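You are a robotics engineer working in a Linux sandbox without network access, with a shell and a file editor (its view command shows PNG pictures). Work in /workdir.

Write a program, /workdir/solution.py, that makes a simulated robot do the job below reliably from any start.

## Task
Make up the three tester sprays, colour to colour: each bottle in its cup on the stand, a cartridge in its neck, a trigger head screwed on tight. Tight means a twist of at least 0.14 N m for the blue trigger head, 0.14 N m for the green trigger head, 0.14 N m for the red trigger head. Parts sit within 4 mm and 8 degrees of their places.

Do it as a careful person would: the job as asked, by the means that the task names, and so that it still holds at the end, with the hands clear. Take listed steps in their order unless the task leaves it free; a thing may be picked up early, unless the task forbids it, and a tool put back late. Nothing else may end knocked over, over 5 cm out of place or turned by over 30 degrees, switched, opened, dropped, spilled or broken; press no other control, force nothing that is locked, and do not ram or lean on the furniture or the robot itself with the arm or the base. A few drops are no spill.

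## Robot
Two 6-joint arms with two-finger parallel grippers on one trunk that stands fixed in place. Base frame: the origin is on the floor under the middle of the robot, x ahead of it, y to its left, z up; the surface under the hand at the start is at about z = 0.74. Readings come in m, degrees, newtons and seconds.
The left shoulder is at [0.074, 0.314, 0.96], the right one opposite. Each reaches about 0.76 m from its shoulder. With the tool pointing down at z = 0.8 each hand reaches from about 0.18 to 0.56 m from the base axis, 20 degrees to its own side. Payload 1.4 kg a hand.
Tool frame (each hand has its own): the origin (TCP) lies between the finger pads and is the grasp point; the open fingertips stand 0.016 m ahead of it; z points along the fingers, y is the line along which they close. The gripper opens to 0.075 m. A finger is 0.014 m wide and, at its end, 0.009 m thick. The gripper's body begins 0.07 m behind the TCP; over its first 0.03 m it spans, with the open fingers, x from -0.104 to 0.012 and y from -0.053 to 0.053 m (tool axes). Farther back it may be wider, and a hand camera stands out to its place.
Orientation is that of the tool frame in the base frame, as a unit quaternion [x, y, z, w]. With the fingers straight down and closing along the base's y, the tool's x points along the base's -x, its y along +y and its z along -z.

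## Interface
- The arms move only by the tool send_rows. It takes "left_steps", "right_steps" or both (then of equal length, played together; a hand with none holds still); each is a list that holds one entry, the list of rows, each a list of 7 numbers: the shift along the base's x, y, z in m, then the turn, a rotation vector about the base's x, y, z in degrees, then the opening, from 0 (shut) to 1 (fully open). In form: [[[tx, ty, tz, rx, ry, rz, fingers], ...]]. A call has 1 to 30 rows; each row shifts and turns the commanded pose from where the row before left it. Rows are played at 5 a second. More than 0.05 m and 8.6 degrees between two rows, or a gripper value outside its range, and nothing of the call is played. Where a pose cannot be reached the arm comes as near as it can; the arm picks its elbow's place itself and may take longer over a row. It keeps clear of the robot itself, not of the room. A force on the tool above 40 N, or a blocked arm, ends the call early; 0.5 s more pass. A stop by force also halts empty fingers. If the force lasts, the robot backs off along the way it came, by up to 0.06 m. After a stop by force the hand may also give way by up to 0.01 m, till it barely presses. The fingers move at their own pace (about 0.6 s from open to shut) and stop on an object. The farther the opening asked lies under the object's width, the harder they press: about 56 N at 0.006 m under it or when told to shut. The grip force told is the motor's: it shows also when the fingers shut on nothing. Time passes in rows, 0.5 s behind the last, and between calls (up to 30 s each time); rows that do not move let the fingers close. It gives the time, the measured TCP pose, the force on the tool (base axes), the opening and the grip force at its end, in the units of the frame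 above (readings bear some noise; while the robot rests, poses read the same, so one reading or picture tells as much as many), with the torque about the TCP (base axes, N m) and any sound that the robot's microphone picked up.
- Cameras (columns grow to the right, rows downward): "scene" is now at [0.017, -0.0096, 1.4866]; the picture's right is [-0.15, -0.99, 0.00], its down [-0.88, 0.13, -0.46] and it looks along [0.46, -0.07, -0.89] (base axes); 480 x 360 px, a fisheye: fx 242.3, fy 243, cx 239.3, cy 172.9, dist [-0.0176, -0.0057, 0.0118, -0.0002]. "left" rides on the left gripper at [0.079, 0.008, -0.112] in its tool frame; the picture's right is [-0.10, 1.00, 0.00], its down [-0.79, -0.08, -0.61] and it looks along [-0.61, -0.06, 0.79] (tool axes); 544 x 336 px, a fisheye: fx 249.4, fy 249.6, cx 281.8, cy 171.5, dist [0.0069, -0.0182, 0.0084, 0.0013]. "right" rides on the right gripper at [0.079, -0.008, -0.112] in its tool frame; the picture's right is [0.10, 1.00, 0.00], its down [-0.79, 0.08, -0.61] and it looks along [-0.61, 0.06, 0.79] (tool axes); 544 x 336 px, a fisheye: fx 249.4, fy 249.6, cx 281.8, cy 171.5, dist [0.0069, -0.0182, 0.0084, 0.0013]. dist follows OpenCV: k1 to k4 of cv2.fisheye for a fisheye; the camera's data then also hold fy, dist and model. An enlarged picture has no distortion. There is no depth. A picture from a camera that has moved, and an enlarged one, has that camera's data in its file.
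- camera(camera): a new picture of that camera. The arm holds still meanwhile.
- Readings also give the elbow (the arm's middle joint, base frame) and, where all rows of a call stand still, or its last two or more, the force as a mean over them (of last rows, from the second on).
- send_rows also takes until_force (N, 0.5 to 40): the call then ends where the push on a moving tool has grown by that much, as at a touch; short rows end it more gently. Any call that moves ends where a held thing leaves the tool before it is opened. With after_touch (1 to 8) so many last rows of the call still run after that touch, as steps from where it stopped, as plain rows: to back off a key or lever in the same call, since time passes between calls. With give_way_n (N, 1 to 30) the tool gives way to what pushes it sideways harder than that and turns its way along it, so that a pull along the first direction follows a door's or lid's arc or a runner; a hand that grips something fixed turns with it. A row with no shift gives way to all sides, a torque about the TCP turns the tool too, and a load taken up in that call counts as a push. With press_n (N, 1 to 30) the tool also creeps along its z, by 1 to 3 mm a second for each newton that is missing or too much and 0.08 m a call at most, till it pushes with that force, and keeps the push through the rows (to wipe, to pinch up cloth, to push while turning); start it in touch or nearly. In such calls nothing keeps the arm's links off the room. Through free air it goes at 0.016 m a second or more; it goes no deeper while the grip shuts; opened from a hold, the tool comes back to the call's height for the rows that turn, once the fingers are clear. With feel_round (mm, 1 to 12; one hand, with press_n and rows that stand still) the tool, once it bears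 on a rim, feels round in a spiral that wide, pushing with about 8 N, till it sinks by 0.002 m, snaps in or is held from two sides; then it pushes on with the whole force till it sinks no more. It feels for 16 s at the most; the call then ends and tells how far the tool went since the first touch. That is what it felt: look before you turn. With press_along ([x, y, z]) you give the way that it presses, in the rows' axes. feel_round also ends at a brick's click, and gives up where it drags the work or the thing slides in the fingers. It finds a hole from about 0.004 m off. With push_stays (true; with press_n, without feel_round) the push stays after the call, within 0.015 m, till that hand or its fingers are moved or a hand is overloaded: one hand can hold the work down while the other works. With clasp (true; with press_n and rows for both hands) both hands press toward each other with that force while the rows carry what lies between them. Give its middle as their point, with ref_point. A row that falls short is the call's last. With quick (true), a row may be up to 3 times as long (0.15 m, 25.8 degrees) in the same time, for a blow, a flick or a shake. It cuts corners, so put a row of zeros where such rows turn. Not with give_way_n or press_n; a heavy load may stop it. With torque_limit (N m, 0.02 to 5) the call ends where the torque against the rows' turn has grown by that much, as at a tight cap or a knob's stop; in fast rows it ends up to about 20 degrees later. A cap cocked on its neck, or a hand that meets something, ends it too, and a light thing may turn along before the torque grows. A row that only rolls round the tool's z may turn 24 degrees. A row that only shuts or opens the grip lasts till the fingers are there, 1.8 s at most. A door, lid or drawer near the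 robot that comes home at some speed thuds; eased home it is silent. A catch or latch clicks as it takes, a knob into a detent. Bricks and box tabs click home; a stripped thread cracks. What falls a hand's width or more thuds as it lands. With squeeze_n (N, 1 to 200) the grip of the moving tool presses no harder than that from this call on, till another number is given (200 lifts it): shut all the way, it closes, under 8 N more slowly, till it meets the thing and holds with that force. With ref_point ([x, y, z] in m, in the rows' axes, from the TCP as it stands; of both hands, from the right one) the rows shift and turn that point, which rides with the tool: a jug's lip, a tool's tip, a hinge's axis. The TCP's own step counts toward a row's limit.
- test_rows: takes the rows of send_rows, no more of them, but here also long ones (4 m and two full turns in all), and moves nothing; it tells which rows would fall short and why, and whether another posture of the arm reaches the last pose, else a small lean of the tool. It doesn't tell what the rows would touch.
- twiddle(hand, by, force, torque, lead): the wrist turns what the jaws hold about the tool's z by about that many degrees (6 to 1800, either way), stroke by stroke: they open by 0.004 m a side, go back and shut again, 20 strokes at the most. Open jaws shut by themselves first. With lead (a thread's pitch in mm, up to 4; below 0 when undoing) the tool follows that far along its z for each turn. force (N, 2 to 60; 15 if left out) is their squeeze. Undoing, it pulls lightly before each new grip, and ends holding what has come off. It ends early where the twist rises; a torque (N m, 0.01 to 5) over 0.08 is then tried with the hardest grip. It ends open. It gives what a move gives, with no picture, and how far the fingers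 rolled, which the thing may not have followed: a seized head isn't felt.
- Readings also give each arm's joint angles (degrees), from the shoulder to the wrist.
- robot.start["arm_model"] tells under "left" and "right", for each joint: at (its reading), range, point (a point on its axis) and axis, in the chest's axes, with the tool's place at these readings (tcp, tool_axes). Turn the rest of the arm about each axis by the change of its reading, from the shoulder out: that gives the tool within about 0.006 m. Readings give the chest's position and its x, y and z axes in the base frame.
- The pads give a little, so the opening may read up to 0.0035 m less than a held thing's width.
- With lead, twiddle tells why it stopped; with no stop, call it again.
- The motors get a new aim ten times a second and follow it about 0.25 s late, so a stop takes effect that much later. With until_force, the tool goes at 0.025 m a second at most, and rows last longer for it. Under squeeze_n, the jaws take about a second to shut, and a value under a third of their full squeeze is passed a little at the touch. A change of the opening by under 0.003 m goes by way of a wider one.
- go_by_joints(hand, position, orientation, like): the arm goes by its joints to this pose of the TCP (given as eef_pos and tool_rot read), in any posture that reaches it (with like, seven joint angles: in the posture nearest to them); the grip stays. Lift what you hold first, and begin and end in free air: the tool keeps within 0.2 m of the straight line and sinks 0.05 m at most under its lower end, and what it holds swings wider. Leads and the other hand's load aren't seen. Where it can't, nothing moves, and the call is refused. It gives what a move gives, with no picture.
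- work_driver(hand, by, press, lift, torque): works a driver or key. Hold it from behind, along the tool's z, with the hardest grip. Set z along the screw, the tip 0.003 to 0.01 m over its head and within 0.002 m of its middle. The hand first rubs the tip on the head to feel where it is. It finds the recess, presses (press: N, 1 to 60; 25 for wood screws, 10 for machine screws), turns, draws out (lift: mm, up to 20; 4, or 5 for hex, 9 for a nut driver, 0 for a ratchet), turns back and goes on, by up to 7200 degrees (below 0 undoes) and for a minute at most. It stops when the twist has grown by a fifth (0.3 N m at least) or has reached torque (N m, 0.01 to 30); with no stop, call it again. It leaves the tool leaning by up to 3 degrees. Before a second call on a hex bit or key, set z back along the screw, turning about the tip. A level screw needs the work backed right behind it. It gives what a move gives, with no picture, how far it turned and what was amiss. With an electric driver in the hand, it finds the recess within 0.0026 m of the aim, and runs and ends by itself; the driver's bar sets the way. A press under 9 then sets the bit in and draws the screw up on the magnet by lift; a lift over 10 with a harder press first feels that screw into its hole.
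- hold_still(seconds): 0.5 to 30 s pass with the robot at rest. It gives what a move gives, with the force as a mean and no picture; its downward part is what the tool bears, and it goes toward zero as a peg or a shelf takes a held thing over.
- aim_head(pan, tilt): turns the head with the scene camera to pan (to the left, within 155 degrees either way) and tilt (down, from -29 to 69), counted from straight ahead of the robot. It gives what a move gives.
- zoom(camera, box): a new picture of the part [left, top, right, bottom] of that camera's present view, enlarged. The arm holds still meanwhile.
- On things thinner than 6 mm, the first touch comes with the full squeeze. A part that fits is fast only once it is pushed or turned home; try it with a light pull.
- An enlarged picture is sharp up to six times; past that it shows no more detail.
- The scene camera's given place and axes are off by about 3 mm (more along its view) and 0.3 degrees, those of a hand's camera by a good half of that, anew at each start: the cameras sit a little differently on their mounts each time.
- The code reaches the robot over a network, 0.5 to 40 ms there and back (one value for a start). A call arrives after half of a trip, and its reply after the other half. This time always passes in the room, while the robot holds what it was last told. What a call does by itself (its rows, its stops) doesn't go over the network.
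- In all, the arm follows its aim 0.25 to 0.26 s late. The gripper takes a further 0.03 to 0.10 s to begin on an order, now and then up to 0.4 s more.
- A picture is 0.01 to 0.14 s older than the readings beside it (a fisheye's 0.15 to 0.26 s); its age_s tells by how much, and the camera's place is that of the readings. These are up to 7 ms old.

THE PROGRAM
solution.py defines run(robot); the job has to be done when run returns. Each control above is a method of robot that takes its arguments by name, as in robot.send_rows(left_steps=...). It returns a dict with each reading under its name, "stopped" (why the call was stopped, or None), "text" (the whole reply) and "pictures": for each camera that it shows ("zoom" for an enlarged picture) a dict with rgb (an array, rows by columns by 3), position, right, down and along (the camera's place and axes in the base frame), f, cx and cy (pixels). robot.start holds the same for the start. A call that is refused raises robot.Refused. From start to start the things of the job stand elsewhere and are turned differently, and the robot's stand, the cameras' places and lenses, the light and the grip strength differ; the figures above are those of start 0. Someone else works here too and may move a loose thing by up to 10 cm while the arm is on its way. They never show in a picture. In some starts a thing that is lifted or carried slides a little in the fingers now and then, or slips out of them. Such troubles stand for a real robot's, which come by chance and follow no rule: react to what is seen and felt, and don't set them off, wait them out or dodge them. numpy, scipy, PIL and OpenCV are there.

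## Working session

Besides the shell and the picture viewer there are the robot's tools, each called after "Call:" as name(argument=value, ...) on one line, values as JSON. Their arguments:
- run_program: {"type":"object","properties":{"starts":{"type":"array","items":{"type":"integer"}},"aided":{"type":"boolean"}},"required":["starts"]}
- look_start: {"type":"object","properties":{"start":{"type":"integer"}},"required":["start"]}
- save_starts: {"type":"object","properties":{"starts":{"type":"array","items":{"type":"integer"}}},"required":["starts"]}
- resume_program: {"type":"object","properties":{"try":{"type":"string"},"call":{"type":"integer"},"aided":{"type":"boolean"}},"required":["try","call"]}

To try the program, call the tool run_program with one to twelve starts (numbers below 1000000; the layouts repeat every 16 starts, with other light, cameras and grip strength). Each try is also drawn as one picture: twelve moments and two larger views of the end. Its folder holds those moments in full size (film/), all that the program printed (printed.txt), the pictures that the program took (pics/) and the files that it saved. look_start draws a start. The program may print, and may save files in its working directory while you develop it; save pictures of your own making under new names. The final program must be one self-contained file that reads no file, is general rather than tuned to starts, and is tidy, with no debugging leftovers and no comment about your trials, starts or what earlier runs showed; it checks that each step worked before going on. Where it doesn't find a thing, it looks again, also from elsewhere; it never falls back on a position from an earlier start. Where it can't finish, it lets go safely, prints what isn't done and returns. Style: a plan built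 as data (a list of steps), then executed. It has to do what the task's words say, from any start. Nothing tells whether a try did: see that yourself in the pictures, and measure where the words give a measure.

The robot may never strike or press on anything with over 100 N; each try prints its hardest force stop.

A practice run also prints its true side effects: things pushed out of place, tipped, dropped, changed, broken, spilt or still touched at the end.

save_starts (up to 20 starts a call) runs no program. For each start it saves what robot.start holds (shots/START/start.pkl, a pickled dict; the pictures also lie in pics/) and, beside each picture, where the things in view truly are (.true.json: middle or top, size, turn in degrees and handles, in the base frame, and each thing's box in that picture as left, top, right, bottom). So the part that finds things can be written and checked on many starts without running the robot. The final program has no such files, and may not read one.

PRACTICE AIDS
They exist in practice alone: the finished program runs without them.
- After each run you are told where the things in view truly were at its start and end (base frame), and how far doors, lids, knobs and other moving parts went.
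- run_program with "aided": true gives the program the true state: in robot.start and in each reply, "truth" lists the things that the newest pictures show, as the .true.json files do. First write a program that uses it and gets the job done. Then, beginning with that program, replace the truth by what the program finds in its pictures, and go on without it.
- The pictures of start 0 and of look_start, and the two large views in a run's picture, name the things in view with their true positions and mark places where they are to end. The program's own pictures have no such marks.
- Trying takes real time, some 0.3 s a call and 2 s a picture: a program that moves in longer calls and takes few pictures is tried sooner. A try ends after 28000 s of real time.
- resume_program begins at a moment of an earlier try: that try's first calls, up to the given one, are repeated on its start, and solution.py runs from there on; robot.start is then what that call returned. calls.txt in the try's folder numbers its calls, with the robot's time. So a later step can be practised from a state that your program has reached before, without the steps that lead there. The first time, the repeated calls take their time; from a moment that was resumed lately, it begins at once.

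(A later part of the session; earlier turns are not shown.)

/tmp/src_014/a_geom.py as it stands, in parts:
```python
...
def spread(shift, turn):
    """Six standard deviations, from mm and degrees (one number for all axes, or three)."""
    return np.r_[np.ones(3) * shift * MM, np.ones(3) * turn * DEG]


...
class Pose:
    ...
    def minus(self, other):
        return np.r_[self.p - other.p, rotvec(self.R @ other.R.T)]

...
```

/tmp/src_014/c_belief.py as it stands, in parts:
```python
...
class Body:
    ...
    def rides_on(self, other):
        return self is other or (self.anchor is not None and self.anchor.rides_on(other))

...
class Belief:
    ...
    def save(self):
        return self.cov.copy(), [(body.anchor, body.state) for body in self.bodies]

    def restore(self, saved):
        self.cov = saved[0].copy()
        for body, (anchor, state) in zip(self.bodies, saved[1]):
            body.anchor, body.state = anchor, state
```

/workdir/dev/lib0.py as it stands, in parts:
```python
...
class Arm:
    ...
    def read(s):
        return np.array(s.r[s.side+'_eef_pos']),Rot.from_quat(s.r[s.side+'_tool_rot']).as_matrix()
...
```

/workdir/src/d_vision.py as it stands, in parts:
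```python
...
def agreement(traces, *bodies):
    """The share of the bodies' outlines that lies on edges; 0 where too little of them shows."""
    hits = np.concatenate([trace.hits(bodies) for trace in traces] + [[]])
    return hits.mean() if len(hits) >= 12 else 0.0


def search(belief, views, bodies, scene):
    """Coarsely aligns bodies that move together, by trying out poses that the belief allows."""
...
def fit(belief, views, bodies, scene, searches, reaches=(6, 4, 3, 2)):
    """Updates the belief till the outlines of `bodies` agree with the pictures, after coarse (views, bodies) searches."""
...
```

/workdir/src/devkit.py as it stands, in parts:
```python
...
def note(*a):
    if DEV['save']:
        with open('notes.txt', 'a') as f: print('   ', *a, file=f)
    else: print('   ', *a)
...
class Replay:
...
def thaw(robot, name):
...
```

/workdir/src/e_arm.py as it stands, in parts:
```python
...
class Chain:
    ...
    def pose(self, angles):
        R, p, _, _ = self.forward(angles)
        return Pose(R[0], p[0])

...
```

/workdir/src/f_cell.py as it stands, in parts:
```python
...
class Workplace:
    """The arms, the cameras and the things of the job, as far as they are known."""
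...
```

```bash
cd /workdir/src; cat devkit.py x_6.py build.sh ed.py lib.py t_replay.py runmock.sh mock.py t_find.py t_play.py t_play2.py
```

```text
import os, pickle, time, sys
np.set_printoptions(precision=2, suppress=True, linewidth=220)
DEV = {'n': 0, 'truth': {}, 'save': True, 'dir': '.', 't0': time.time()}
TRUE_NAMES = {'stand': 'tester stand', 'rack': 'sprayer board'}
MID = {'bottle': 68, 'cartridge': 26.5, 'stand': 20.4, 'rack': 56}
def overlay(view, traces, scale=1):
    im = cv2.resize(np.clip(view.rgb, 0, 255).astype(np.uint8), None, fx=scale, fy=scale, interpolation=cv2.INTER_CUBIC)
    for t in traces:
        if t.view is view:
            for (u, v), o in zip((view.project(t.points()) + .5) * scale - .5, t.hits(t.bodies)):
                cv2.circle(im, (int(u * 8), int(v * 8)), 7, (0, 255, 255) if o else (255, 0, 255), -1, cv2.LINE_AA, 3)
    return np.ascontiguousarray(im if view.eye.name == 'scene' else im[::-1, ::-1])
def true_of(body):
    w = body.name.split()
    name = TRUE_NAMES.get(body.name) or {'bottle': '%s tester bottle', 'cartridge': '%s cartridge', 'head': '%s trigger head'}.get(w[-1], '%s') % w[0]
    return DEV['truth'].get(name)
def vs_truth(body):
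    t = true_of(body); k = body.name.split()[-1]
    if t is None: return ''
    c = body.pose.apply(mm(11.4, 0, -15.5) if k == 'head' else mm(z=MID[k]))
    return '%s dyaw %.0f lean %.1f/%d' % (((c - t['centre']) / MM).round(1), wrap(body.pose.yaw + 90 * (k == 'head') - t['yaw']), body.pose.lean, t['tilt'])
def short(b): return ''.join(w[0] if len(b.name.split()) > 1 and i == 0 else w[:3] for i, w in enumerate(b.name.split()))
def note_look(cell, views, traces):
    DEV['n'] += 1
    ag = ' '.join('%s:%d' % (short(b), 100 * a) for b in cell.things for a in [agreement(traces, b)] if 0 < a < 0.7 or b.anchor in cell.arms.values())
    note('look %d %s [%s] %.0fs' % (DEV['n'], '+'.join(v.eye.name + ('' if v.dist is not None else 'Z') for v in views), ag, time.time() - DEV['t0']))
    if DEV['save']:
        ims = [overlay(v, traces) for v in views]; h = max(i.shape[0] for i in ims)
        cv2.imwrite(DEV['dir'] + '/look%03d.jpg' % DEV['n'], np.hstack([np.pad(i, ((0, h - i.shape[0]), (0, 0), (0, 0))) for i in ims])[..., ::-1], [1, 92])
def note(*a):
    if DEV['save']:
        with open('notes.txt', 'a') as f: print('   ', *a, file=f)
    else: print('   ', *a)
class Recorder:
    def __init__(self, robot):
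        self.robot, self.start, self.Refused, self.log = robot, robot.start, robot.Refused, []
    def __getattr__(self, name):
        def call(**kw):
            t0 = time.time(); r = getattr(self.robot, name)(**kw); DEV[name] = DEV.get(name, 0) + time.time() - t0
            self.log.append((name, kw, r))
            if DEV.get('trace'): print('      >', name, r.get('clock'))
            digest(r)
            return r
        return call
    def dump(self):
        DEV['save'] and pickle.dump((self.start, self.log), open('log.pkl', 'wb'))
        print('real time %d' % (time.time() - DEV['t0']), {k: int(DEV[k]) for k in ('send_rows', 'camera', 'zoom') if k in DEV}, 'cpu %d' % time.process_time())
def digest(r):
    t = r.get('truth') or []
    for x in (t['things'] if isinstance(t, dict) else t):
        old = DEV['truth'].get(x['name'])
        loose = x['name'] in ('tester stand', 'sprayer board', 'bottle board') or x['name'].endswith(('tester bottle', 'cartridge', 'trigger head')) and max(old['centre'][2] if old else 0, x['centre'][2]) < {'bottle': .8165, 'cartridge': .78, 'head': .838}[x['name'].split()[-1]]
        if old and loose and np.linalg.norm(np.subtract(old['centre'], x['centre'])) > 0.0025:
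            note('MOVED', x['name'], old['centre'], old.get('yaw'), '->', x['centre'], x.get('yaw'))
        DEV['truth'][x['name']] = x
    for l in r.get('text', '').split('\n'):
        if l and 'pictures' in r and not r['pictures'] and not l.startswith(('clock', 'left_', 'right_', 'chest', 'head', 'left joints', 'right joints')): note('!', l[:200])
class Replay:
    class Refused(Exception): pass
    def __init__(self, run):
        self.start, self.log = pickle.load(open('/workdir/runs/%s/log.pkl' % run, 'rb')); self.i = 0
    def __getattr__(self, name):
        def call(**kw):
            j = self.i
            while self.log[j][0] != name: j += 1
            if name == 'send_rows' and j > self.i: return self.last
            self.i = j + 1; r = self.log[j][2]; digest(r)
            if name == 'send_rows': self.last = r
            return r
        return call
def freeze(cell, name):
    robot = cell.robot
    for o in [cell, *cell.arms.values()]: o.robot = None
    ids = {}
    def enc(o):
        if isinstance(o, (Body, Pose, Belief, View, Chain, Workplace)):
            if id(o) in ids: return ('@ref', ids[id(o)])
            ids[id(o)] = len(ids)
            return ('@obj', ids[id(o)], type(o).__name__, {k: enc(v) for k, v in vars(o).items() if k not in ('solids', 'blurs')})
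        if isinstance(o, dict): return {k: enc(v) for k, v in o.items()}
        if isinstance(o, list): return [enc(v) for v in o]
        return o
    DEV['save'] and pickle.dump(enc(cell), open(name, 'wb'))
    for o in [cell, *cell.arms.values()]: o.robot = robot
def thaw(robot, name):
    objs = {}
    def dec(o):
        if isinstance(o, tuple) and o and isinstance(o[0], str) and o[0] == '@ref': return objs[o[1]]
        if isinstance(o, tuple) and o and isinstance(o[0], str) and o[0] == '@obj':
            x = objs[o[1]] = object.__new__(globals()[o[2]])
            for k, v in o[3].items(): x.__dict__[k] = dec(v)
            if o[2] == 'View': x.blurs = {}
            if o[2] in ('Body', 'Part'): x.solids = ()
            return x
        if isinstance(o, dict): return {k: dec(v) for k, v in o.items()}
        if isinstance(o, list): return [dec(v) for v in o]
        return o
    cell = dec(pickle.load(open(name, 'rb')))
    for o in [cell, *cell.arms.values()]: o.robot = robot
    for n, b in cell.fixtures.items(): b.solids = fixture_shape(n)
    for k, b in cell.parts.items(): b.solids = part_shape(*k)
    for a in cell.arms.values(): a.solids = hand_shape(a.gap)
    return cell
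def run(robot):
    robot = Recorder(robot)
    cell = None
    try:
        cell = Workplace(robot)
        survey(cell)
        order = sorted(COLOURS, key=lambda c: cell.parts['cup', c].pose.p[1])
        steps = [(transfer, is_seated, cell.parts[k, c]) for k in ('bottle', 'cartridge') for c in order]
        steps += [(*act, cell.parts['head', c]) for c in order[::-1] for act in ((transfer, is_seated), (tighten, is_tight))]
        for k, (act, done, part) in enumerate(steps):
            note('STEP', k, act.__name__, part.name, 'clock', cell.arms['left'].reply['clock'], cell.arms['right'].reply['clock'], 'call', len(robot.log))
            freeze(cell, 'cell%02d.pkl' % k)
            act(cell, part)
            note('DONE', done(cell, part)); done(cell, part) or print('NOT DONE', part.name)
        for arm in cell.arms.values(): stand_by(cell, arm, cell.fixtures['stand'])
    except Trouble as t:
        print('TROUBLE', t); note('TROUBLE', t)
        freeze(cell, 'cell.pkl')
        robot.hold_still(seconds=1)
        for cam in ('left', 'right', 'scene'): robot.camera(camera=cam)
    finally:
        robot.dump()
#!/bin/bash
# build.sh x_file : development build with an experiment as run()
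cd /workdir/src; cat $(ls [a-w]_*.py | grep -v '^t_') devkit.py $1 > ../solution.py; python3 -m py_compile ../solution.py && wc -l ../solution.py
def sub(f,a,b,n=1):
    s=open(f).read(); assert s.count(a)>=1,(f,a); open(f,'w').write(s.replace(a,b) if n==0 else s.replace(a,b,n))
def between(f,a,b,new):
    s=open(f).read(); i=s.index(a); j=s.index(b,i) if b else len(s); open(f,'w').write(s[:i]+new+s[j:])
import glob
for _f in sorted(glob.glob('/workdir/src/[a-z]_*.py')):
    if not _f.split('/')[-1].startswith(('x_','t_')): exec(compile(open(_f).read(), _f, 'exec'))
exec(compile(open('/workdir/src/devkit.py').read(), 'devkit', 'exec'))
exec(open('/workdir/src/lib.py').read())
run=sys.argv[1]; steps=list(map(int,sys.argv[2:])); d='/tmp/rp_'+run; os.makedirs(d,exist_ok=True); os.chdir(d); open('notes.txt','w')
R=Replay(run)
marks={int(l.split()[1]):l.split() for l in open(f'/workdir/runs/{run}/notes.txt') if 'STEP' in l}
for k in steps:
    m=marks[k]; R.i=int(m[-1]); R.last=[r for n,_,r in R.log[:R.i] if n=='send_rows'][-1]
    for _,_,r in R.log[:R.i]: DEV['truth'].update({x['name']:x for t in [r.get('truth') or []] for x in (t['things'] if isinstance(t,dict) else t)})
    cell=thaw(R,f'/workdir/runs/{run}/cell%02d.pkl'%k); note(*m)
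    end=int(marks[k+1][-1]) if k+1 in marks else len(R.log); full=R.log; R.log=full[:end]
    try: globals()[m[2]](cell,cell.parts[m[4],m[3]])
    except (Trouble,IndexError) as t: note('END',repr(t))
    R.log=full
#!/bin/bash
# runmock.sh x_file layouts...
export OMP_NUM_THREADS=1 OPENBLAS_NUM_THREADS=1; x=$1; shift; cd /workdir/src
echo "$@" | tr ' ' '\n' | xargs -P2 -I{} sh -c "python3 t_mock.py $x {} > /tmp/m{}.txt 2>&1"
for n in "$@"; do grep -v creep /tmp/m$n.txt | cut -c1-150 | grep -E "${PAT:-===|False|MOCK|TROUBLE|VERD|route|Error|line }" | tail -42; done
import json, glob, copy
class Mock:
    class Refused(Exception): pass
    def __init__(self, n, seed=0, events=None):
        self.start = pickle.load(open('/workdir/shots/%d/start.pkl' % n, 'rb'))
        self.rng = np.random.default_rng(seed + n); self.clock = 0; self.calls = 0; self.pics = 0; self.events = events or (lambda m: None)
        T = {}
        for f in glob.glob('/workdir/shots/%d/**/*.true.json' % n, recursive=True):
            for x in json.load(open(f))['things']: T[x['name']] = x
        self.fix = {k: Body(k, fixture_shape(k)) for k in FIXTURES}
        for k, name in (('stand', 'tester stand'), ('rack', 'sprayer board')): self.fix[k].local = upright([*T[name]['centre'][:2], COUNTER], T[name]['yaw'])
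        c = np.mean([T[c + ' tester bottle']['centre'] for c in COLOURS], 0); self.fix['board'].local = upright([c[0], c[1] - 0.038, COUNTER], -90)
        self.parts = {}
        for kind, (f, slots) in SLOTS.items():
            for i, c in enumerate(COLOURS):
                p = self.parts[kind, c] = Part(kind, c); p.anchor = self.fix[f]
                if kind != 'cup':
                    t = T[{'bottle': '%s tester bottle', 'cartridge': '%s cartridge', 'head': '%s trigger head'}[kind] % c]['centre']
                    i = np.argmin([np.linalg.norm(p.anchor.pose.apply(mm(*s))[:2] - t[:2]) for s in slots])
                p.local = Pose(p=mm(*slots[i]))
        self.arms = {}
        for side in ('left', 'right'):
            a = self.arms[side] = Body(side); a.chain = Chain(self.start['arm_model'][side]); a.q = np.array(self.start[side + '_joint angles'])[a.chain.moving]
            a.cmd = a.chain.pose(a.q); a.qc = a.q.copy(); a.gap = 75.0; a.held = None; a.off = self.rng.normal(size=6) * 1.2; a.torque = 0
            a.mount = (Pose(p=[0, 0, 0.96]) @ a.chain.tool).inv() @ camera_pose(self.start['pictures'][side]); self.place(a)
        self.head = camera_pose(self.start['pictures']['scene']); self.warned = set(); self.rays = {}; self.pan = self.start['head pan, tilt']
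    def place(self, a):
        a.local = Pose(p=[0, 0, 0.96]) @ a.chain.pose(a.q + a.off); a.solids = hand_shape(a.gap)
    def reply(self, stopped=None):
        r = {'stopped': stopped, 'clock': round(self.clock, 1), 'pictures': {}, 'text': ''}
        for s, a in self.arms.items():
            q = np.zeros(7); q[a.chain.moving] = a.q
            r.update({s + '_eef_pos': list(a.chain.pose(a.q).p + [0, 0, 0.96]), s + '_joint angles': list(q.round(1)), s + '_finger_gap': a.gap * MM, s + '_force': [0, 0, 0], s + '_ft_torque': [0, 0, 0.12 + a.torque], s + '_grasp_force': 50.0 * (a.gap < 40)})
        return r
    def warn(self, *a):
        if a[:2] not in self.warned: self.warned.add(a[:2]); print('   MOCK', *a, 'at %.0f' % self.clock)
    def holder(self, p): return self.parts[KINDS[p.kind].holder, p.colour]
    def grip(self, a, want):
        if a.held and want > a.gap + 1:
            p, a.held = a.held, None
            if p.anchor is a: self.settle(p)
        if a.held: return
        if want < 20:
            for p in self.parts.values():
                if p.kind == 'cup' or p.anchor in self.arms.values(): continue
                pad = np.array([a.pose.apply(mm(x, 0, z)) for x in (-6, 0, 6) for z in (0, 7, 14)])
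                loc = p.pose.inv().apply(pad)
                inside = [s for s in p.solids if s.traced and s.distance(loc).min() < 1 * MM]
                if inside and not (p.kind != 'head' and any(q.anchor is p and q.kind == 'head' for q in self.parts.values())):
                    y = p.pose.R.T @ a.pose.R[:, 1]; want = max(np.ptp(s.corners @ y) for s in inside) / MM - 1.2
                    a.held = p
                    if p.kind == 'head' and p.anchor.name.endswith('bottle'):
                        if want < 33 or abs(a.pose.p[2] - p.pose.p[2]) > 0.04:
                            skew = wrap(p.pose.yaw - a.pose.heading, 180); want = 23; p.screwed += skew; p.local = p.local.turned(-skew, p.local.p)
                    else:
                        loc = a.pose.inv() @ p.pose; off = loc.apply(mm(z=(p.pose.inv().apply(a.pose.p))[2] / MM))[1]
                        if abs(off) > 3 * MM: self.warn('off-centre grip', p.name, off / MM)
                        p.local = Pose(rot([0, self.rng.normal() * 1.5 * DEG, 0]), [0, -off, 0]) @ loc; p.anchor = a
                    break
        a.gap = max(want, 0)
    def settle(self, p):
        h = self.holder(p); loc = h.pose.inv() @ p.pose; k = KINDS[p.kind]
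        if np.linalg.norm(loc.p[:2]) < 5 * MM and loc.p[2] / MM < k.seat + k.depth:
            p.anchor, p.local = h, upright(mm(z=k.seat), loc.yaw if p.kind != 'bottle' else np.clip(wrap(loc.yaw, 180), -5, 5)); return
        self.drop(p)
    def drop(self, p, where=None):
        P = p.pose; k = KINDS[p.kind]
        if where is None and P.lean < 6 and p.kind != 'head' and P.p[2] < COUNTER + 0.012:
            p.anchor, p.local = None, upright([*P.p[:2], COUNTER], P.yaw); print('   MOCK stood', p.name); return
        R = rot_z(self.rng.uniform(0, 360)) @ rot([90 * DEG, 0, 0]); r = {'bottle': 19.2, 'cartridge': 12.3, 'head': 18}[p.kind]
        xy = where if where is not None else P.p[:2]
        p.anchor, p.local = None, Pose(R, [*xy, COUNTER + r * MM]); print('   MOCK dropped', p.name, p.local.p, 'axis', bearing(R[:, 2]))
    def send_rows(self, left_steps=None, right_steps=None, torque_limit=None, squeeze_n=None):
        self.calls += 1; self.clock += 0.6; stopped = None
        side, rows = ('left', left_steps[0]) if left_steps else ('right', right_steps[0]); a = self.arms[side]
        assert 1 <= len(rows) <= 30
        for row in rows:
            assert np.linalg.norm(row[:3]) <= 0.05 and np.linalg.norm(row[3:6]) <= 8.6, row
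        for row in rows:
            self.clock += 0.2; a.cmd = a.cmd.moved(np.array(row[:6]) * np.repeat([1, DEG], 3))
            q, ok = a.chain.inverse([a.cmd], a.qc); a.qc = q[0]
            if not ok[0] or (a.qc < a.chain.limits[0] - .01).any() or (a.qc > a.chain.limits[1] + .01).any(): self.warn('unreachable', side, a.cmd.p)
            h0 = a.pose.heading; a.q = np.clip(a.q, a.qc - JOINT_LAG[1] * 1.05, a.qc - JOINT_LAG[0] * 0.95); self.place(a)
            if abs(row[6] * 75 - a.gap) > 3 and not (a.held and row[6] * 75 < a.gap): self.clock += 0.4 * (not any(row[:6])); self.grip(a, row[6] * 75); self.place(a)
            p = a.held; a.torque = 0
            if p and p.anchor is a:
                h = self.holder(p); loc = h.pose.inv() @ p.pose; k = KINDS[p.kind]; tip = loc.apply(mm(z=k.tip)); z = loc.p[2] / MM - k.seat
                if k.depth - 8 < z < k.depth and 2.2 * k.slack * MM < np.linalg.norm(tip[:2]) < 0.03: self.warn('misses holder', p.name, tip[:2] / MM)
                if p.kind == 'head' and z < 1 and np.linalg.norm(tip[:2]) < 0.01: self.settle(p)
            elif p:
                d = h0 - a.pose.heading; d = min(d, 540 - p.screwed + 0.0); over = h0 - a.pose.heading - d; a.over = max(getattr(a, 'over', 0) + over, 0) if p.screwed + d >= 540 else 0
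                p.screwed += d; p.local = upright(mm(z=THREAD_TOP - p.screwed / 120), p.local.yaw - d); a.torque = np.clip((p.screwed - 511) / 29, 0, 1) * 0.2 + 0.14 * a.over
                if a.torque > 1.2: self.warn('hard stop', p.name, a.torque)
                if torque_limit and a.torque > torque_limit: stopped = 'stopped: torque'; break
            balls = hand_balls(a.gap); c = a.pose.apply(balls[:, :3])
            if c[:, 2].min() < COUNTER + 0.004: self.warn('hand on counter', side)
            for b in [*self.fix.values(), *self.parts.values(), self.arms['left' if side == 'right' else 'right']]:
                if b is p or np.linalg.norm(b.pose.p - a.pose.p) > 0.45: continue
                pts, rad = c, balls[:, 3]
                d = min((s.distance(b.pose.inv().apply(pts)) - rad).min() for s in b.solids)
                if d < -3 * MM and a.gap > 45 or d < -9 * MM: self.warn('hand touches', b.name, side, round(d / MM))
                if p and p.anchor is a and b is not self.holder(p) and b.anchor is not self.holder(p) and b is not self.holder(p).anchor and b.name != SLOTS[p.kind][0]:
                    pts = p.pose.apply(np.concatenate([s.corners[::3] for s in p.solids])); d = min(s.distance(b.pose.inv().apply(pts)).min() for s in b.solids)
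                    if d < -2 * MM: self.warn(p.name + ' touches', b.name, round(d / MM))
            stopped = self.events(self)
            if stopped: break
        for a in self.arms.values() if stopped else (): a.cmd = a.chain.pose(a.q); a.qc = a.q.copy()
        return self.reply(stopped)
    def hold_still(self, seconds): self.clock += seconds; return self.reply()
    def aim_head(self, pan, tilt):
        self.clock += 1.1; pivot = self.head.p
        self.head = Pose(rot_z(pan) @ rot([0, (tilt - self.pan[1]) * DEG, 0]) @ rot_z(-self.pan[0]) @ self.head.R, pivot); self.pan = pan, tilt
        return self.reply()
    def eye(self, cam):
        if cam == 'scene': return self.head, self.head
        a = self.arms[cam]; return a.pose @ a.mount, Pose(p=[0, 0, 0.96]) @ a.chain.pose(a.q) @ a.mount
    def unproject(self, P, uv):
        xy = (uv - [P['cx'] + PIXEL_CENTRE, P['cy'] + PIXEL_CENTRE]) / [P['f'], P.get('fy', P['f'])]; r = np.linalg.norm(xy, axis=-1) + 1e-9
        if 'dist' in P:
            th = r.copy(); k = P['dist']
            for _ in range(6): t2 = np.minimum(th, 1.4) ** 2; th = r / (1 + t2 * (k[0] + t2 * (k[1] + t2 * (k[2] + t2 * k[3]))))
        else: th = np.arctan(r)
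        return np.concatenate([xy / r[..., None] * np.sin(th)[..., None], np.cos(th)[..., None]], -1)
    def render(self, P, w, h, true, told):
        self.pics += 1
        rays = self.unproject(P, np.stack(np.meshgrid(np.arange(w), np.arange(h)), -1).reshape(-1, 2).astype(float)) @ true.R.T
        depth = np.full(len(rays), np.inf); img = np.tile(np.float32(RGB['counter']), (len(rays), 1))
        for clear in (False, True):
            for b in [*self.fix.values(), *self.parts.values(), *self.arms.values()]:
                ss = [s for s in b.solids if s.clear == clear]
                if not ss: continue
                pose = b.pose; e = pose.inv().apply(true.p); cs = np.concatenate([s.corners for s in ss]); c = cs.mean(0); rad = np.linalg.norm(cs - c, axis=1).max(); to = pose.apply(c) - true.p
                near = np.nonzero((to @ to - np.maximum(rays @ to, 0) ** 2 < rad ** 2))[0]; lr = rays[near] @ pose.R
                for s in ss:
                    d = s.depth(e, lr); m = d < depth[near]; i = near[m]; depth[i] = d[m]
                    img[i] = np.float32(RGB[s.colour]) if not clear else 0.85 * np.float32(RGB[s.colour]) + 0.15 * img[i]
        img = cv2.GaussianBlur(img.reshape(h, w, 3), (0, 0), 0.7) + self.rng.normal(size=(h, w, 3)) * 2
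        return dict(P, rgb=np.clip(img, 0, 255).astype(np.uint8), position=told.p, right=told.R[:, 0], down=told.R[:, 1], along=told.R[:, 2])
    def camera(self, camera):
        P = self.start['pictures'][camera]; h, w = P['rgb'].shape[:2]
        return {'pictures': {camera: self.render(P, w, h, *self.eye(camera))}, 'text': ''}
    def zoom(self, camera, box):
        P = self.start['pictures'][camera]; l, t, r, b = box; true, told = self.eye(camera)
        h, w = P['rgb'].shape[:2]; assert 0 <= l < r <= w and 0 <= t < b <= h, box
        z = self.unproject(P, np.array([[l, (t + b) / 2], [r, (t + b) / 2], [(l + r) / 2, t], [(l + r) / 2, b]], float)); z = z[:, :2] / z[:, 2:]
        f = 400 / np.ptp(z, axis=0).max(); c = 200 - f * (z.min(0) + z.max(0)) / 2
        return {'pictures': {'zoom': self.render({'f': f, 'cx': c[0], 'cy': c[1]}, 400, 400, true, told)}, 'text': ''}
    def verdict(self):
        bad = [p.name for p in self.parts.values() if p.kind != 'cup' and (p.anchor is not self.holder(p) or p.kind == 'head' and p.screwed < 535)]
        print('VERDICT', bad or 'ok', 'clock %.0f calls %d pics %d' % (self.clock, self.calls, self.pics))
exec(open('/workdir/src/lib.py').read())
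import json
DEV['save']=False
for s in range(16):
    st=pickle.load(open(f'../shots/{s}/start.pkl','rb'))
    T={t['name']:t for t in json.load(open(f'../shots/{s}/pics/000_scene.true.json'))['things']}
    p=st['pictures']['scene'];v=View(p,Body('scene',local=camera_pose(p)))
    t0=time.time();out=[]
    for n in FIXTURES:
        P=find_fixture(v,n)
        t=T.get(TRUE_NAMES.get(n,'red cartridge'))
        out.append(n+' '+' '.join('(%d %d %d)'%(*((q.apply(mm(50*(n=='board')))-t['centre'])[:2]/MM),wrap(q.yaw-t['yaw'])) for q in P) if t else '-')
    print(s,*out,'%.1fs'%(time.time()-t0))
exec(open('/workdir/src/lib.py').read())
DEV['save']=False
note=lambda *a:0; note_look=lambda *a:0
run=sys.argv[1]; st,log=pickle.load(open(f'../runs/{run}/log.pkl','rb'))
marks=[(int(l.split()[1]),int(l.split()[-1])) for l in open(f'../runs/{run}/notes.txt') if 'STEP' in l]
cell=thaw(None,f'../runs/{run}/cell%02d.pkl'%marks[-1][0]); final=cell.belief.save()
hist={s:[] for s in cell.arms}; out=[]; way={s:np.zeros(6) for s in cell.arms}; cmd={}; play={}; ref={}
for s,a in cell.arms.items(): a.take_reading(st); cmd[s]=[a.chain.pose(a.angles),a.angles]; play[s]=a.angles.copy(); ref[s]=np.zeros(6)
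for i,(n,kw,r) in enumerate(log):
    k=max([0]+[k for k,c in marks if c<=i])
    if n=='send_rows':
        s='left' if 'left_steps' in kw else 'right'; a=cell.arms[s]
        for w in np.array(kw[s+'_steps'][0]):
            cmd[s][0]=cmd[s][0].moved(w[:6]*np.repeat([1,DEG],3)); q=cmd[s][1]=a.chain.inverse([cmd[s][0]],cmd[s][1])[0][0]
            new=np.clip(play[s],q-JOINT_LAG[1],q-JOINT_LAG[0]); d=new-play[s]; play[s]=new; ref[s]=np.where(d*ref[s]<0,d,ref[s]+d)
        for b in cell.arms.values():
            b.take_reading(r)
            if r['stopped']: cmd[b.side]=[b.chain.pose(b.angles),b.angles]
        play[s]=a.angles.copy()
    if n=='camera' and kw['camera']!='scene':
        a=cell.arms[kw['camera']]; pic=r['pictures'][a.side]
        cell.belief.restore(final); a.take_picture_reading(pic)
        old=thaw(None,f'../runs/{run}/cell%02d.pkl'%k)
        for key,p in cell.parts.items():
            o=old.parts[key]
            if o.anchor.name in FIXTURES: p.anchor=cell.fixtures[o.anchor.name]; p.local=o.local
        cell.belief.cov*=0; a.state=a.errors*[[1],[1],[0]]; cell.belief.cov[a.slots[12:],a.slots[12:]]=0.8**2
        v=View(pic,a.eye); B=[*cell.fixtures.values()]+[p for p in cell.parts.values() if p.kind=='cup']
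        p0=a.pose
        tr=fit(cell.belief,[v],B,cell.things+[a],[([v],B)])
        out.append((i,a.side,a.angles.copy(),ref[a.side].copy(),a.errors[2].copy(),np.sqrt(np.diag(cell.belief.cov)[a.slots[12:]]),agreement(tr,*B),a.gap,a.pose.minus(p0)/spread(1,1),a.chain.sag(a.angles)))
pickle.dump(out,open(f'/tmp/play_{run}.pkl','wb'))
import pickle,numpy as np,glob
np.set_printoptions(precision=2,suppress=True,linewidth=200)
for f in sorted(glob.glob('/tmp/play_*.pkl')):
    O=pickle.load(open(f,'rb'))
    for s in ('left','right'):
        o=[x for x in O if x[1]==s and x[6]>0.65]
        if len(o)<8: continue
        ref,e,sd,d=(np.array([x[k] for x in o]) for k in (3,4,5,8))
        w=np.clip(ref/1.0,-1,1)
        b=[np.polyfit(w[:,j],e[:,j],1)[0] for j in range(6)]
        print(f[10:-4],s[0],len(o),'rms',e.std(0),'slope',np.array(b),'post',np.median(sd,0),'pose',d.std(0))
```

```bash
cd /workdir; ls runs; grep -v creep runs/015_start12/notes.txt | cut -c1-220 | head -60; ls /tmp/rp_015_start12; grep -v creep /tmp/rp_015_start12/notes.txt | cut -c1-220 | head -60
```

```text
002_start1
003_start4
004_start4
005_start4
006_start4
006_start7
007_start4
008_start4
009_start4
010_start4
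011_start4
012_start4
013_start4
014_start0
014_start3
015_start1
015_start10
015_start12
015_start15
015_start2
015_start5
015_start6
015_start8
    look 1 sceneZ+scene [] 18s
    stand [458.18   4.48 740.  ] -81.43651189719098 [-5.8  2.5  0.4] dyaw -0 lean 0.0/0
    look 2 sceneZ+scene [] 28s
    board [457.75 317.37 739.99] -90.32561628345209 
    look 3 sceneZ+scene [] 35s
    rack [ 442.11 -285.14  740.  ] -106.00540815511708 [-6.9  3.9  0. ] dyaw -0 lean 0.0/0
    look 4 left [rbot:26] 41s
    moved by [-1.53  5.1  -1.99 -2.08 -0.51 -1.67]
    look 5 left [gbot:68] 49s
    moved by [-3.39  0.72 -1.71  0.43  1.13  0.79]
    look 6 right [bcup:51] 58s
    moved by [-4.97  3.29 -0.18 -0.51  0.14 -1.98]
    look 7 right [bcup:59] 68s
    moved by [-3.72 -2.64 -0.29 -0.35  0.94 -0.88]
    STEP 0 transfer red bottle clock 21.4 28.6 call 15
    grip red bottle [ 17.    40.   -30.   -21.39]
    look 8 left [gbot:52 rbot:57] 83s
    confirm False [('board', 75), ('red bottle', 57)]
    look 9 left [sta:32 rac:45 bcup:27 gcup:16 rcup:26 gbot:52 rbot:65 bhea:42 ghea:21 rhea:38] 84s
    confirm True [('board', 77), ('red bottle', 65)]
    SLID
    part moved by [-6.51 11.88  2.15 -2.07 -1.25 -0.15] [ 0.3  6.1 -0.7] dyaw 2 lean 0.6/0
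    look 10 left [boa:33 bbot:13 gbot:10 rbot:35 gcar:5] 89s
    confirm False [('board', 24), ('red bottle', 35)]
    look 11 left [gbot:47] 90s
    confirm True [('board', 80), ('red bottle', 79)]
    SLID
    part moved by [ 3.04 -5.35 -2.07 -0.77  0.1  -2.16] [-4.9  4.9 -0.9] dyaw 4 lean 0.7/0
    look 12 left [gbot:50 rbot:59] 95s
    confirm False [('red bottle', 59)]
    look 13 left [gbot:50 rbot:64] 95s
    confirm True [('red bottle', 64)]
    part moved by [-1.05  0.88  1.72  1.51  0.6   2.15] [-4.   4.6 -1.7] dyaw 1 lean 0.2/0
    at grip [ 0.14  0.3  -0.12  0.23  0.21  0.21]
    MOVED red tester bottle [0.37, 0.353, 0.816] -90.0 -> [0.372, 0.356, 0.816] -90.0
    gap 25.9 [-0.07 -0.1  -0.7   0.06  0.41  0.41] 55.9 [-6.   1.6 -1.7] dyaw 1 lean 0.2/1
    look 14 left+rightZ [bcup:54 rbot:74] 116s
    confirm False [('stand', 76), ('red bottle', 74)]
    look 15 left+rightZ [bcup:58 rbot:74] 118s
    confirm True [('stand', 78), ('red bottle', 74)]
    slid [-2.47 -1.35  1.42  0.44 -1.06 -0.3 ] gap 25.9 [-8.   5.6 -2.6] dyaw 1 lean 1.4/1
    look 16 left+rightZ [bcup:51 rbot:76] 131s
    confirm False [('stand', 74), ('red bottle', 76)]
    look 17 left+rightZ [bcup:52 rbot:76] 133s
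    confirm True [('stand', 75), ('red bottle', 76)]
    slid [-0.52  0.05  0.53 -0.09 -0.36 -0.03] gap 25.8 [-4.8  3.3 -0. ] dyaw 1 lean 1.1/0
    miss [ 3.7  -2.21  2.21] lean 1.1 sd [0.41 0.38 0.39]
    look 18 left+rightZ [bcup:45 rbot:79] 145s
    confirm False [('stand', 74), ('red bottle', 79)]
    look 19 left+rightZ [bcup:44 rbot:74] 147s
    confirm True [('stand', 75), ('red bottle', 74)]
    slid [ 0.4   0.12 -0.29 -0.1   0.2  -0.04] gap 25.8 [-5.6  3.1  0.5] dyaw 1 lean 0.2/1
    miss [-0.27  0.44 -1.24] lean 0.2 sd [0.4  0.34 0.37]
    sink 18.7 [-0.2  -0.4   1.26 -0.03 -0.17  0.09] [7.7, -7.7, 0.7] [-5.7  3.7  0.1] dyaw 1 lean 0.2/1
    sink -1.5 [-1.3  -0.16  0.28  0.12 -0.15  0.05] [-0.2, 1.5, 1.7] [-7.9  3.1 -2.1] dyaw 1 lean 0.3/1
    look 20 left+rightZ [bcup:42 gcup:68] 161s
    confirm False [('red bottle', 77)]
    seen [ 0.02  0.01 -0.71] lean 0.3 yaw -0.0 [-5.   3.  -0.6] dyaw 1 lean 0.3/0
    DONE True
    STEP 1 transfer green bottle clock 68.5 32.0 call 44
look001.jpg
look002.jpg
look003.jpg
look004.jpg
look005.jpg
look006.jpg
look007.jpg
look008.jpg
look009.jpg
look010.jpg
look011.jpg
look012.jpg
look013.jpg
look014.jpg
notes.txt
    STEP 0 transfer red bottle clock 21.4 28.6 call 15
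    grip red bottle [ 17.    40.   -30.   -21.39]
    look 1 left [gbot:50] 2s
    confirm False [('board', 77), ('red bottle', 71)]
    look 2 left [gbot:52 rbot:67] 3s
    confirm True [('board', 75), ('red bottle', 67)]
    part moved by [-6.22 11.49  1.76 -1.38 -0.85  0.12] [-3.3  3.1 -0. ] dyaw -0 lean 0.1/0
    look 3 left [sta:20 rac:43 bcup:26 gcup:14 rcup:6 bbot:30 gbot:18 rbot:28 gcar:11 bhea:28 ghea:20 rhea:42] 3s
    confirm False [('board', 37), ('red bottle', 28)]
    look 4 left [sta:26 rac:44 bcup:13 gcup:13 rcup:25 gbot:45 bhea:28 ghea:13 rhea:38] 4s
    confirm True [('board', 81), ('red bottle', 83)]
    SLID
    part moved by [ 3.06 -4.66 -0.9   0.77  0.57  0.8 ] [-7.7  1.3 -1.2] dyaw -1 lean 0.6/0
    look 5 left [sta:20 rac:39 bcup:16 gcup:16 rcup:28 gbot:41 bhea:41 ghea:33 rhea:46] 4s
    confirm False [('red bottle', 73)]
    look 6 left [sta:20 rac:40 bcup:16 gcup:20 rcup:28 gbot:41 rbot:69 bhea:41 ghea:26 rhea:38] 5s
    confirm True [('red bottle', 69)]
    part moved by [-1.77 -0.07  0.61  0.14 -0.4  -0.  ] [-7.8  1.3 -1. ] dyaw -1 lean 0.4/0
    at grip [ 0.09  0.71 -0.04  0.46  0.44 -0.72]
    MOVED red tester bottle [0.37, 0.353, 0.816] -90.0 -> [0.372, 0.356, 0.816] -90.0
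    gap 25.9 [-0.13  0.32 -0.6   0.29  0.64 -0.53] 55.9 [-9.8 -1.7 -1. ] dyaw -1 lean 0.4/1
    look 7 left+rightZ [bcup:56 rbot:78] 6s
    confirm False [('stand', 76), ('red bottle', 78)]
    slid [-1.99 -1.48  0.82  0.41 -0.96 -0.37] gap 25.9 [-7.5  6.1 -1.7] dyaw -1 lean 1.6/1
    look 8 left+rightZ [bcup:49 rbot:78] 7s
    confirm False [('stand', 75), ('red bottle', 78)]
    slid [-0.27  0.18  0.66 -0.13 -0.34 -0.01] gap 25.8 [-4.8  3.5  0.2] dyaw -0 lean 1.0/0
    miss [ 3.74 -1.75  2.42] lean 1.0 sd [0.38 0.36 0.32]
    look 9 left+rightZ [bcup:44 rbot:82] 8s
    confirm False [('stand', 74), ('red bottle', 82)]
    look 10 left+rightZ [bcup:44 rbot:80] 10s
    confirm True [('stand', 74), ('red bottle', 80)]
    slid [ 0.24  0.15 -0.19 -0.08  0.11 -0.  ] gap 25.8 [-5.6  3.1  0.5] dyaw -1 lean 0.3/1
    miss [-0.16  0.7  -1.19] lean 0.3 sd [0.37 0.32 0.31]
    sink 18.7 [-0.51 -0.04  1.24 -0.02 -0.16  0.09] [7.7, -7.7, 0.7] [-6.1  4.1 -0. ] dyaw -1 lean 0.4/1
    sink -1.5 [-1.94  0.57  0.24  0.15 -0.13  0.05] [-0.2, 1.5, 1.7] [-8.5  3.9 -2.2] dyaw -1 lean 0.5/1
    look 11 left+rightZ [bcup:42 gcup:67] 11s
    confirm False [('red bottle', 83)]
    seen [-0.11  0.25 -0.53] lean 0.2 yaw -1.1 [-5.   3.1 -0.5] dyaw -0 lean 0.2/0
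    STEP 1 transfer green bottle clock 68.5 32.0 call 44
    grip green bottle [ 17.85  35.   -20.   -10.85]
    look 12 left [bbot:40] 12s
    confirm False [('board', 83), ('green bottle', 82)]
    part moved by [ 5.24 -3.47  1.05  0.53  0.45  0.18] [-3.   2.5 -0.1] dyaw -0 lean 0.1/0
    look 13 left [sta:45 boa:10 rac:41 bcup:45 gcup:27 rcup:33 bbot:20 gbot:33 rcar:37] 13s
    confirm False [('green bottle', 33)]
    look 14 left [rcup:64] 13s
    confirm True [('green bottle', 82)]
    SLID
    part moved by [-5.12  4.97  3.05 -0.85 -0.16  0.15] [-1.8  2.1 -1.6] dyaw -0 lean 0.5/0
    MOVED green tester bottle [0.55, 0.353, 0.816] -90.0 -> [0.552, 0.355, 0.816] -91.0
    at grip [ 7.98 -2.62 -3.45 -1.    0.31  2.04]
    gap 25.4 [ 0.77 -3.4  42.63 -0.31  0.41 -0.  ] 55.2 [  5.2  -0.9 -46.6] dyaw 3 lean 0.5/0
    END Trouble('the left arm cannot reach [0.46 0.01 1.08]')
```

```bash
cd /workdir/src; cat > t_dbg1.py <<'E'
exec(open('/workdir/src/lib.py').read())
run='015_start12'; d='/tmp/dbg'; os.makedirs(d,exist_ok=True); os.chdir(d); open('notes.txt','w')
R=Replay(run)
marks={int(l.split()[1]):l.split() for l in open(f'/workdir/runs/{run}/notes.txt') if 'STEP' in l}
orig=Workplace.confirm
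def confirm(self,views,wanted,unsure=()):
    b=self.belief.save(); arm=views[0].eye.anchor; p0=views[0].eye.pose
    print('--- angles',arm.angles,'way',arm.way,'age', )
    for name,play,dosearch in (('plain nosearch',0,0),('plain search',0,1),('play1 nosearch',1,0),('play1 search',1,1)):
        self.belief.restore(b); e0=arm.errors.copy()
        self.belief.cov[arm.slots[12:],arm.slots[12:]]+=play**2
        scene=self.things+list(self.arms.values()); steady=[x for x in self.things if not x.rides_on(arm)]
        if dosearch:
            s=search(self.belief,views[:1],steady,scene); q=views[0].eye.pose.minus(p0)/spread(1,1); self.belief.restore(b); self.belief.cov[arm.slots[12:],arm.slots[12:]]+=play**2
        else: q=''
        tr=fit(self.belief,views[:1],self.things,scene,[(views[:1],steady)]*dosearch)
        print(name,'%.2f'%agreement(tr,*steady),views[0].eye.pose.minus(p0)/spread(1,1),'dq',(arm.errors-e0)[[0,2]].sum(0),q)
    self.belief.restore(b)
    return orig(self,views,wanted,unsure)
Workplace.confirm=confirm
for k in (0,1):
    m=marks[k]; R.i=int(m[-1]); R.last=[r for n,_,r in R.log[:R.i] if n=='send_rows'][-1]
    cell=thaw(R,f'/workdir/runs/{run}/cell%02d.pkl'%k); note(*m)
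    end=int(marks[k+1][-1]) if k+1 in marks else len(R.log); full=R.log; R.log=full[:end]
    try: globals()[m[2]](cell,cell.parts[m[4],m[3]])
    except (Trouble,IndexError) as t: print('END',repr(t))
    R.log=full
E
python3 t_dbg1.py 2>&1 | cut -c1-200
```

```text
--- angles [-19.76  -7.69 130.12  30.16  62.78 -42.16] way [-1.  1.  1. -1.  1.  1.] age
plain nosearch 0.20 [-1.72  0.45  0.01 -0.22  0.04 -0.09] dq [ 0.02  0.69  0.18 -0.81 -0.35  0.11] 
plain search 0.80 [-5.33 -2.68 -0.24 -0.6   1.42 -0.91] dq [ 0.66  0.31  1.48 -1.66 -0.41 -0.1 ] [-7.81 -1.86 -0.43 -0.56  1.02 -0.82]
play1 nosearch 0.22 [-1.95  2.    0.4  -0.37  0.15 -0.11] dq [-0.57  0.44 -0.25  0.3  -0.65 -0.5 ] 
play1 search 0.80 [-4.86 -2.4   0.21 -0.62  1.59 -0.95] dq [ 0.34  0.32  0.32  1.14 -0.4  -0.54] [-3.67 -2.93 -1.89 -0.76  1.42 -0.99]
--- angles [-20.65  -7.17 129.51  28.47  62.86 -42.96] way [-1.  1. -1. -1.  1.  1.] age
plain nosearch 0.25 [ 0.16  0.42  0.02  0.06 -0.04  0.05] dq [-0.12  0.26 -0.22  0.07  0.04 -0.1 ] 
plain search 0.25 [ 0.16  0.42  0.02  0.06 -0.04  0.05] dq [-0.12  0.26 -0.22  0.07  0.04 -0.1 ] [0. 0. 0. 0. 0. 0.]
play1 nosearch 0.70 [-1.1   0.38 -0.17 -0.01 -0.78  1.3 ] dq [-0.44 -0.6   0.56 -1.15  0.19  1.01] 
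play1 search 0.83 [ 2.01  0.34  0.85  0.02 -0.46  1.11] dq [-0.1   0.15 -0.26 -0.84  0.37  1.09] [ 2.46 -0.38 -0.57 -0.01 -0.59  1.07]
--- angles [-20.79  -5.55 135.15  22.1   62.81 -43.21] way [ 1.  1.  1. -1.  1.  1.] age
plain nosearch 0.50 [-0.72 -0.02  0.06 -0.02  0.13  0.02] dq [ 0.04  0.09  0.25 -0.15  0.01  0.06] 
plain search 0.50 [-0.72 -0.02  0.06 -0.02  0.13  0.02] dq [ 0.04  0.09  0.25 -0.15  0.01  0.06] [0. 0. 0. 0. 0. 0.]
play1 nosearch 0.70 [-1.55 -3.2  -2.01 -0.15 -0.35  1.29] dq [ 0.34 -0.3   0.84 -1.51  0.56  1.76] 
play1 search 0.71 [-1.43 -3.31 -2.15 -0.16 -0.35  1.28] dq [ 0.37 -0.28  0.84 -1.55  0.57  1.79] [-2.05 -1.87 -1.38 -0.37 -0.15  1.17]
--- angles [ 47.9   52.62  44.75  45.39 108.7   20.82] way [ 1. -1.  1. -1.  1.  1.] age
plain nosearch 0.18 [-1.56 -0.53  1.73 -0.34 -0.04  0.06] dq [ 0.17  0.    0.04 -0.1  -0.02  0.26] 
plain search 0.92 [ 3.21  2.78 -9.57  1.73  0.15  0.69] dq [-0.39 -0.1   0.12  0.06  0.71 -0.16] [ 4.54  3.02 -9.66  1.67  0.24  0.46]
play1 nosearch 0.22 [-2.83  0.98  3.3  -0.26  0.49  0.38] dq [ 0.08 -0.26  0.22  0.49 -0.18  0.68] 
play1 search 0.93 [ 2.25  1.99 -9.57  1.82  0.    0.89] dq [-0.25  0.61 -0.05  0.15  1.27 -0.13] [  2.67   3.   -10.47   1.47   0.17   0.8 ]
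--- angles [ 48.17  52.98  44.97  44.21 108.05  21.74] way [ 1. -1.  1. -1.  1.  1.] age
plain nosearch 0.87 [ 0.88 -1.22  1.14 -0.46 -0.38  0.2 ] dq [-0.13  0.35 -0.22  0.01  0.05  0.05] 
plain search 0.87 [ 0.88 -1.22  1.14 -0.46 -0.38  0.2 ] dq [-0.13  0.35 -0.22  0.01  0.05  0.05] [0. 0. 0. 0. 0. 0.]
play1 nosearch 0.90 [ 0.31 -4.31 -1.12 -0.57 -0.82  0.5 ] dq [ 0.26  0.2  -0.17 -0.81  0.64  0.51] 
play1 search 0.90 [ 0.29 -4.3  -1.11 -0.57 -0.82  0.5 ] dq [ 0.26  0.19 -0.15 -0.82  0.64  0.5 ] [ 3.08 -0.75  1.21 -0.49 -0.52 -0.26]
--- angles [ 48.07  53.47  44.27  45.26 107.56  21.57] way [ 1. -1.  1. -1.  1.  1.] age
plain nosearch 0.91 [-0.19 -0.07 -0.48  0.1   0.02  0.01] dq [ 0.01  0.04  0.02  0.03  0.04 -0.01] 
plain search 0.91 [-0.19 -0.07 -0.48  0.1   0.02  0.01] dq [ 0.01  0.04  0.02  0.03  0.04 -0.01] [0. 0. 0. 0. 0. 0.]
play1 nosearch 0.90 [-0.92 -2.08 -1.87  0.09 -0.24  0.24] dq [ 0.24  0.24 -0.02 -0.22  0.47  0.26] 
play1 search 0.90 [-0.87 -2.06 -1.95  0.08 -0.24  0.23] dq [ 0.23  0.23  0.   -0.25  0.46  0.25] [-0.46  0.04 -0.28  0.08  0.05  0.11]
--- angles [ 48.26  46.35  58.7   31.93 108.17  21.54] way [ 1. -1.  1. -1.  1. -1.] age
plain nosearch 0.88 [ 1.12 -1.4   0.59 -0.3  -0.29  0.08] dq [-0.13  0.29 -0.38  0.13  0.05 -0.1 ] 
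plain search 0.88 [ 1.12 -1.4   0.59 -0.3  -0.29  0.08] dq [-0.13  0.29 -0.38  0.13  0.05 -0.1 ] [0. 0. 0. 0. 0. 0.]
play1 nosearch 0.87 [ 0.81 -2.84 -0.6  -0.43 -0.29  0.31] dq [ 0.07  0.35 -0.46 -0.26  0.21  0.35] 
play1 search 0.87 [ 0.77 -2.89 -0.67 -0.44 -0.29  0.32] dq [ 0.08  0.35 -0.43 -0.29  0.22  0.36] [ 0.52 -2.38  2.08 -0.1  -0.08  0.3 ]
--- angles [ -9.88  28.57  85.59  32.8   75.05 -24.32] way [-1.  1. -1.  1. -1. -1.] age
plain nosearch 0.62 [ 1.41 -0.27  1.81  0.16 -0.22  1.19] dq [ 0.08 -0.65  0.19 -0.26  0.61  1.04] 
plain search 0.81 [ 2.04  0.14  3.42  0.31 -0.58  0.96] dq [ 0.07 -0.6   0.11 -0.33  0.43  0.85] [ 0.97  0.98  4.82  0.38 -0.65  0.74]
play1 nosearch 0.56 [ 0.38 -1.27  1.    0.18 -0.43  1.3 ] dq [ 0.04 -0.15 -0.   -0.65  0.81  1.1 ] 
play1 search 0.80 [ 0.21 -1.33  2.41  0.4  -1.22  1.02] dq [ 0.08 -0.58  0.36 -1.3   0.76  0.82] [-2.53 -1.59  5.2   0.82 -1.36  1.38]
--- angles [ -9.78  30.36  90.68  27.36  74.61 -25.22] way [-1.  1.  1. -1. -1. -1.] age
plain nosearch 0.31 [-0.76 -0.1  -0.15 -0.08  0.16 -0.01] dq [-0.01 -0.02  0.26 -0.03 -0.05  0.01] 
plain search 0.31 [-0.76 -0.1  -0.15 -0.08  0.16 -0.01] dq [-0.01 -0.02  0.26 -0.03 -0.05  0.01] [0. 0. 0. 0. 0. 0.]
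play1 nosearch 0.68 [-4.36  2.68  2.09 -0.19  0.84 -0.55] dq [-0.39 -0.47  0.25  1.33 -0.51 -0.82] 
play1 search 0.81 [-4.19 -0.45 -0.54 -0.28  0.52 -0.61] dq [-0.01 -0.41  0.87  0.28 -0.49 -0.46] [-3.63 -1.42 -0.36 -0.11  0.6  -0.63]
END Trouble('the left arm cannot reach [0.46 0.01 1.08]')
```

```bash
cd /workdir/src; ls /tmp/play_*; python3 t_play2.py
```

```text
/tmp/play_015_start1.pkl
/tmp/play_015_start12.pkl
/tmp/play_015_start15.pkl
/tmp/play_015_start2.pkl
/tmp/play_015_start6.pkl
/tmp/play_015_start8.pkl
015_start1 l 45 rms [0.23 0.16 0.2  0.38 0.27 0.42] slope [-0.17 -0.05 -0.03 -0.24 -0.2  -0.24] post [0.15 0.3  0.47 0.37 0.21 0.16] pose [1.76 1.59 1.43 0.24 0.37 0.52]
015_start1 r 31 rms [0.2  0.24 0.25 0.28 0.23 0.31] slope [-0.06 -0.04  0.06 -0.09 -0.1  -0.16] post [0.21 0.38 0.55 0.42 0.29 0.23] pose [1.47 1.32 1.71 0.26 0.24 0.32]
015_start12 l 24 rms [0.22 0.3  0.43 0.4  0.26 0.3 ] slope [-0.13 -0.13 -0.05 -0.26 -0.1  -0.26] post [0.14 0.29 0.43 0.36 0.21 0.15] pose [1.71 2.43 2.74 0.43 0.53 0.39]
015_start15 l 45 rms [0.34 0.18 0.21 0.37 0.27 0.36] slope [-0.23 -0.08  0.02 -0.19 -0.18 -0.19] post [0.18 0.29 0.46 0.35 0.23 0.18] pose [1.8  2.28 2.18 0.32 0.39 0.39]
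015_start15 r 27 rms [0.28 0.19 0.36 0.3  0.23 0.44] slope [-0.2  -0.01 -0.01 -0.19 -0.16 -0.38] post [0.19 0.36 0.52 0.37 0.24 0.2 ] pose [1.28 1.69 1.58 0.2  0.34 0.36]
015_start2 l 46 rms [0.19 0.16 0.19 0.29 0.23 0.29] slope [-0.1  -0.08 -0.01 -0.18 -0.15 -0.19] post [0.14 0.26 0.44 0.34 0.21 0.14] pose [1.36 1.43 1.02 0.21 0.25 0.41]
015_start2 r 27 rms [0.15 0.11 0.14 0.26 0.2  0.37] slope [ 0.   -0.03  0.02 -0.17 -0.16 -0.33] post [0.2  0.35 0.53 0.38 0.24 0.22] pose [0.89 1.34 1.26 0.22 0.27 0.37]
015_start6 l 49 rms [0.23 0.2  0.17 0.23 0.3  0.34] slope [-0.12 -0.14 -0.01 -0.16 -0.25 -0.21] post [0.14 0.28 0.47 0.36 0.23 0.15] pose [1.67 1.82 1.19 0.27 0.22 0.47]
015_start6 r 31 rms [0.12 0.18 0.26 0.27 0.22 0.3 ] slope [ 0.03  0.    0.04 -0.06 -0.07 -0.15] post [0.22 0.42 0.56 0.47 0.33 0.25] pose [1.29 1.17 1.75 0.22 0.23 0.31]
015_start8 l 49 rms [0.26 0.19 0.17 0.3  0.22 0.33] slope [-0.22 -0.03  0.05 -0.16 -0.18 -0.23] post [0.14 0.28 0.46 0.34 0.2  0.17] pose [1.54 1.5  1.59 0.19 0.33 0.36]
015_start8 r 23 rms [0.15 0.16 0.19 0.33 0.23 0.42] slope [-0.09 -0.07  0.04 -0.2  -0.16 -0.28] post [0.18 0.37 0.56 0.39 0.26 0.2 ] pose [1.17 1.2  2.   0.28 0.35 0.42]
```

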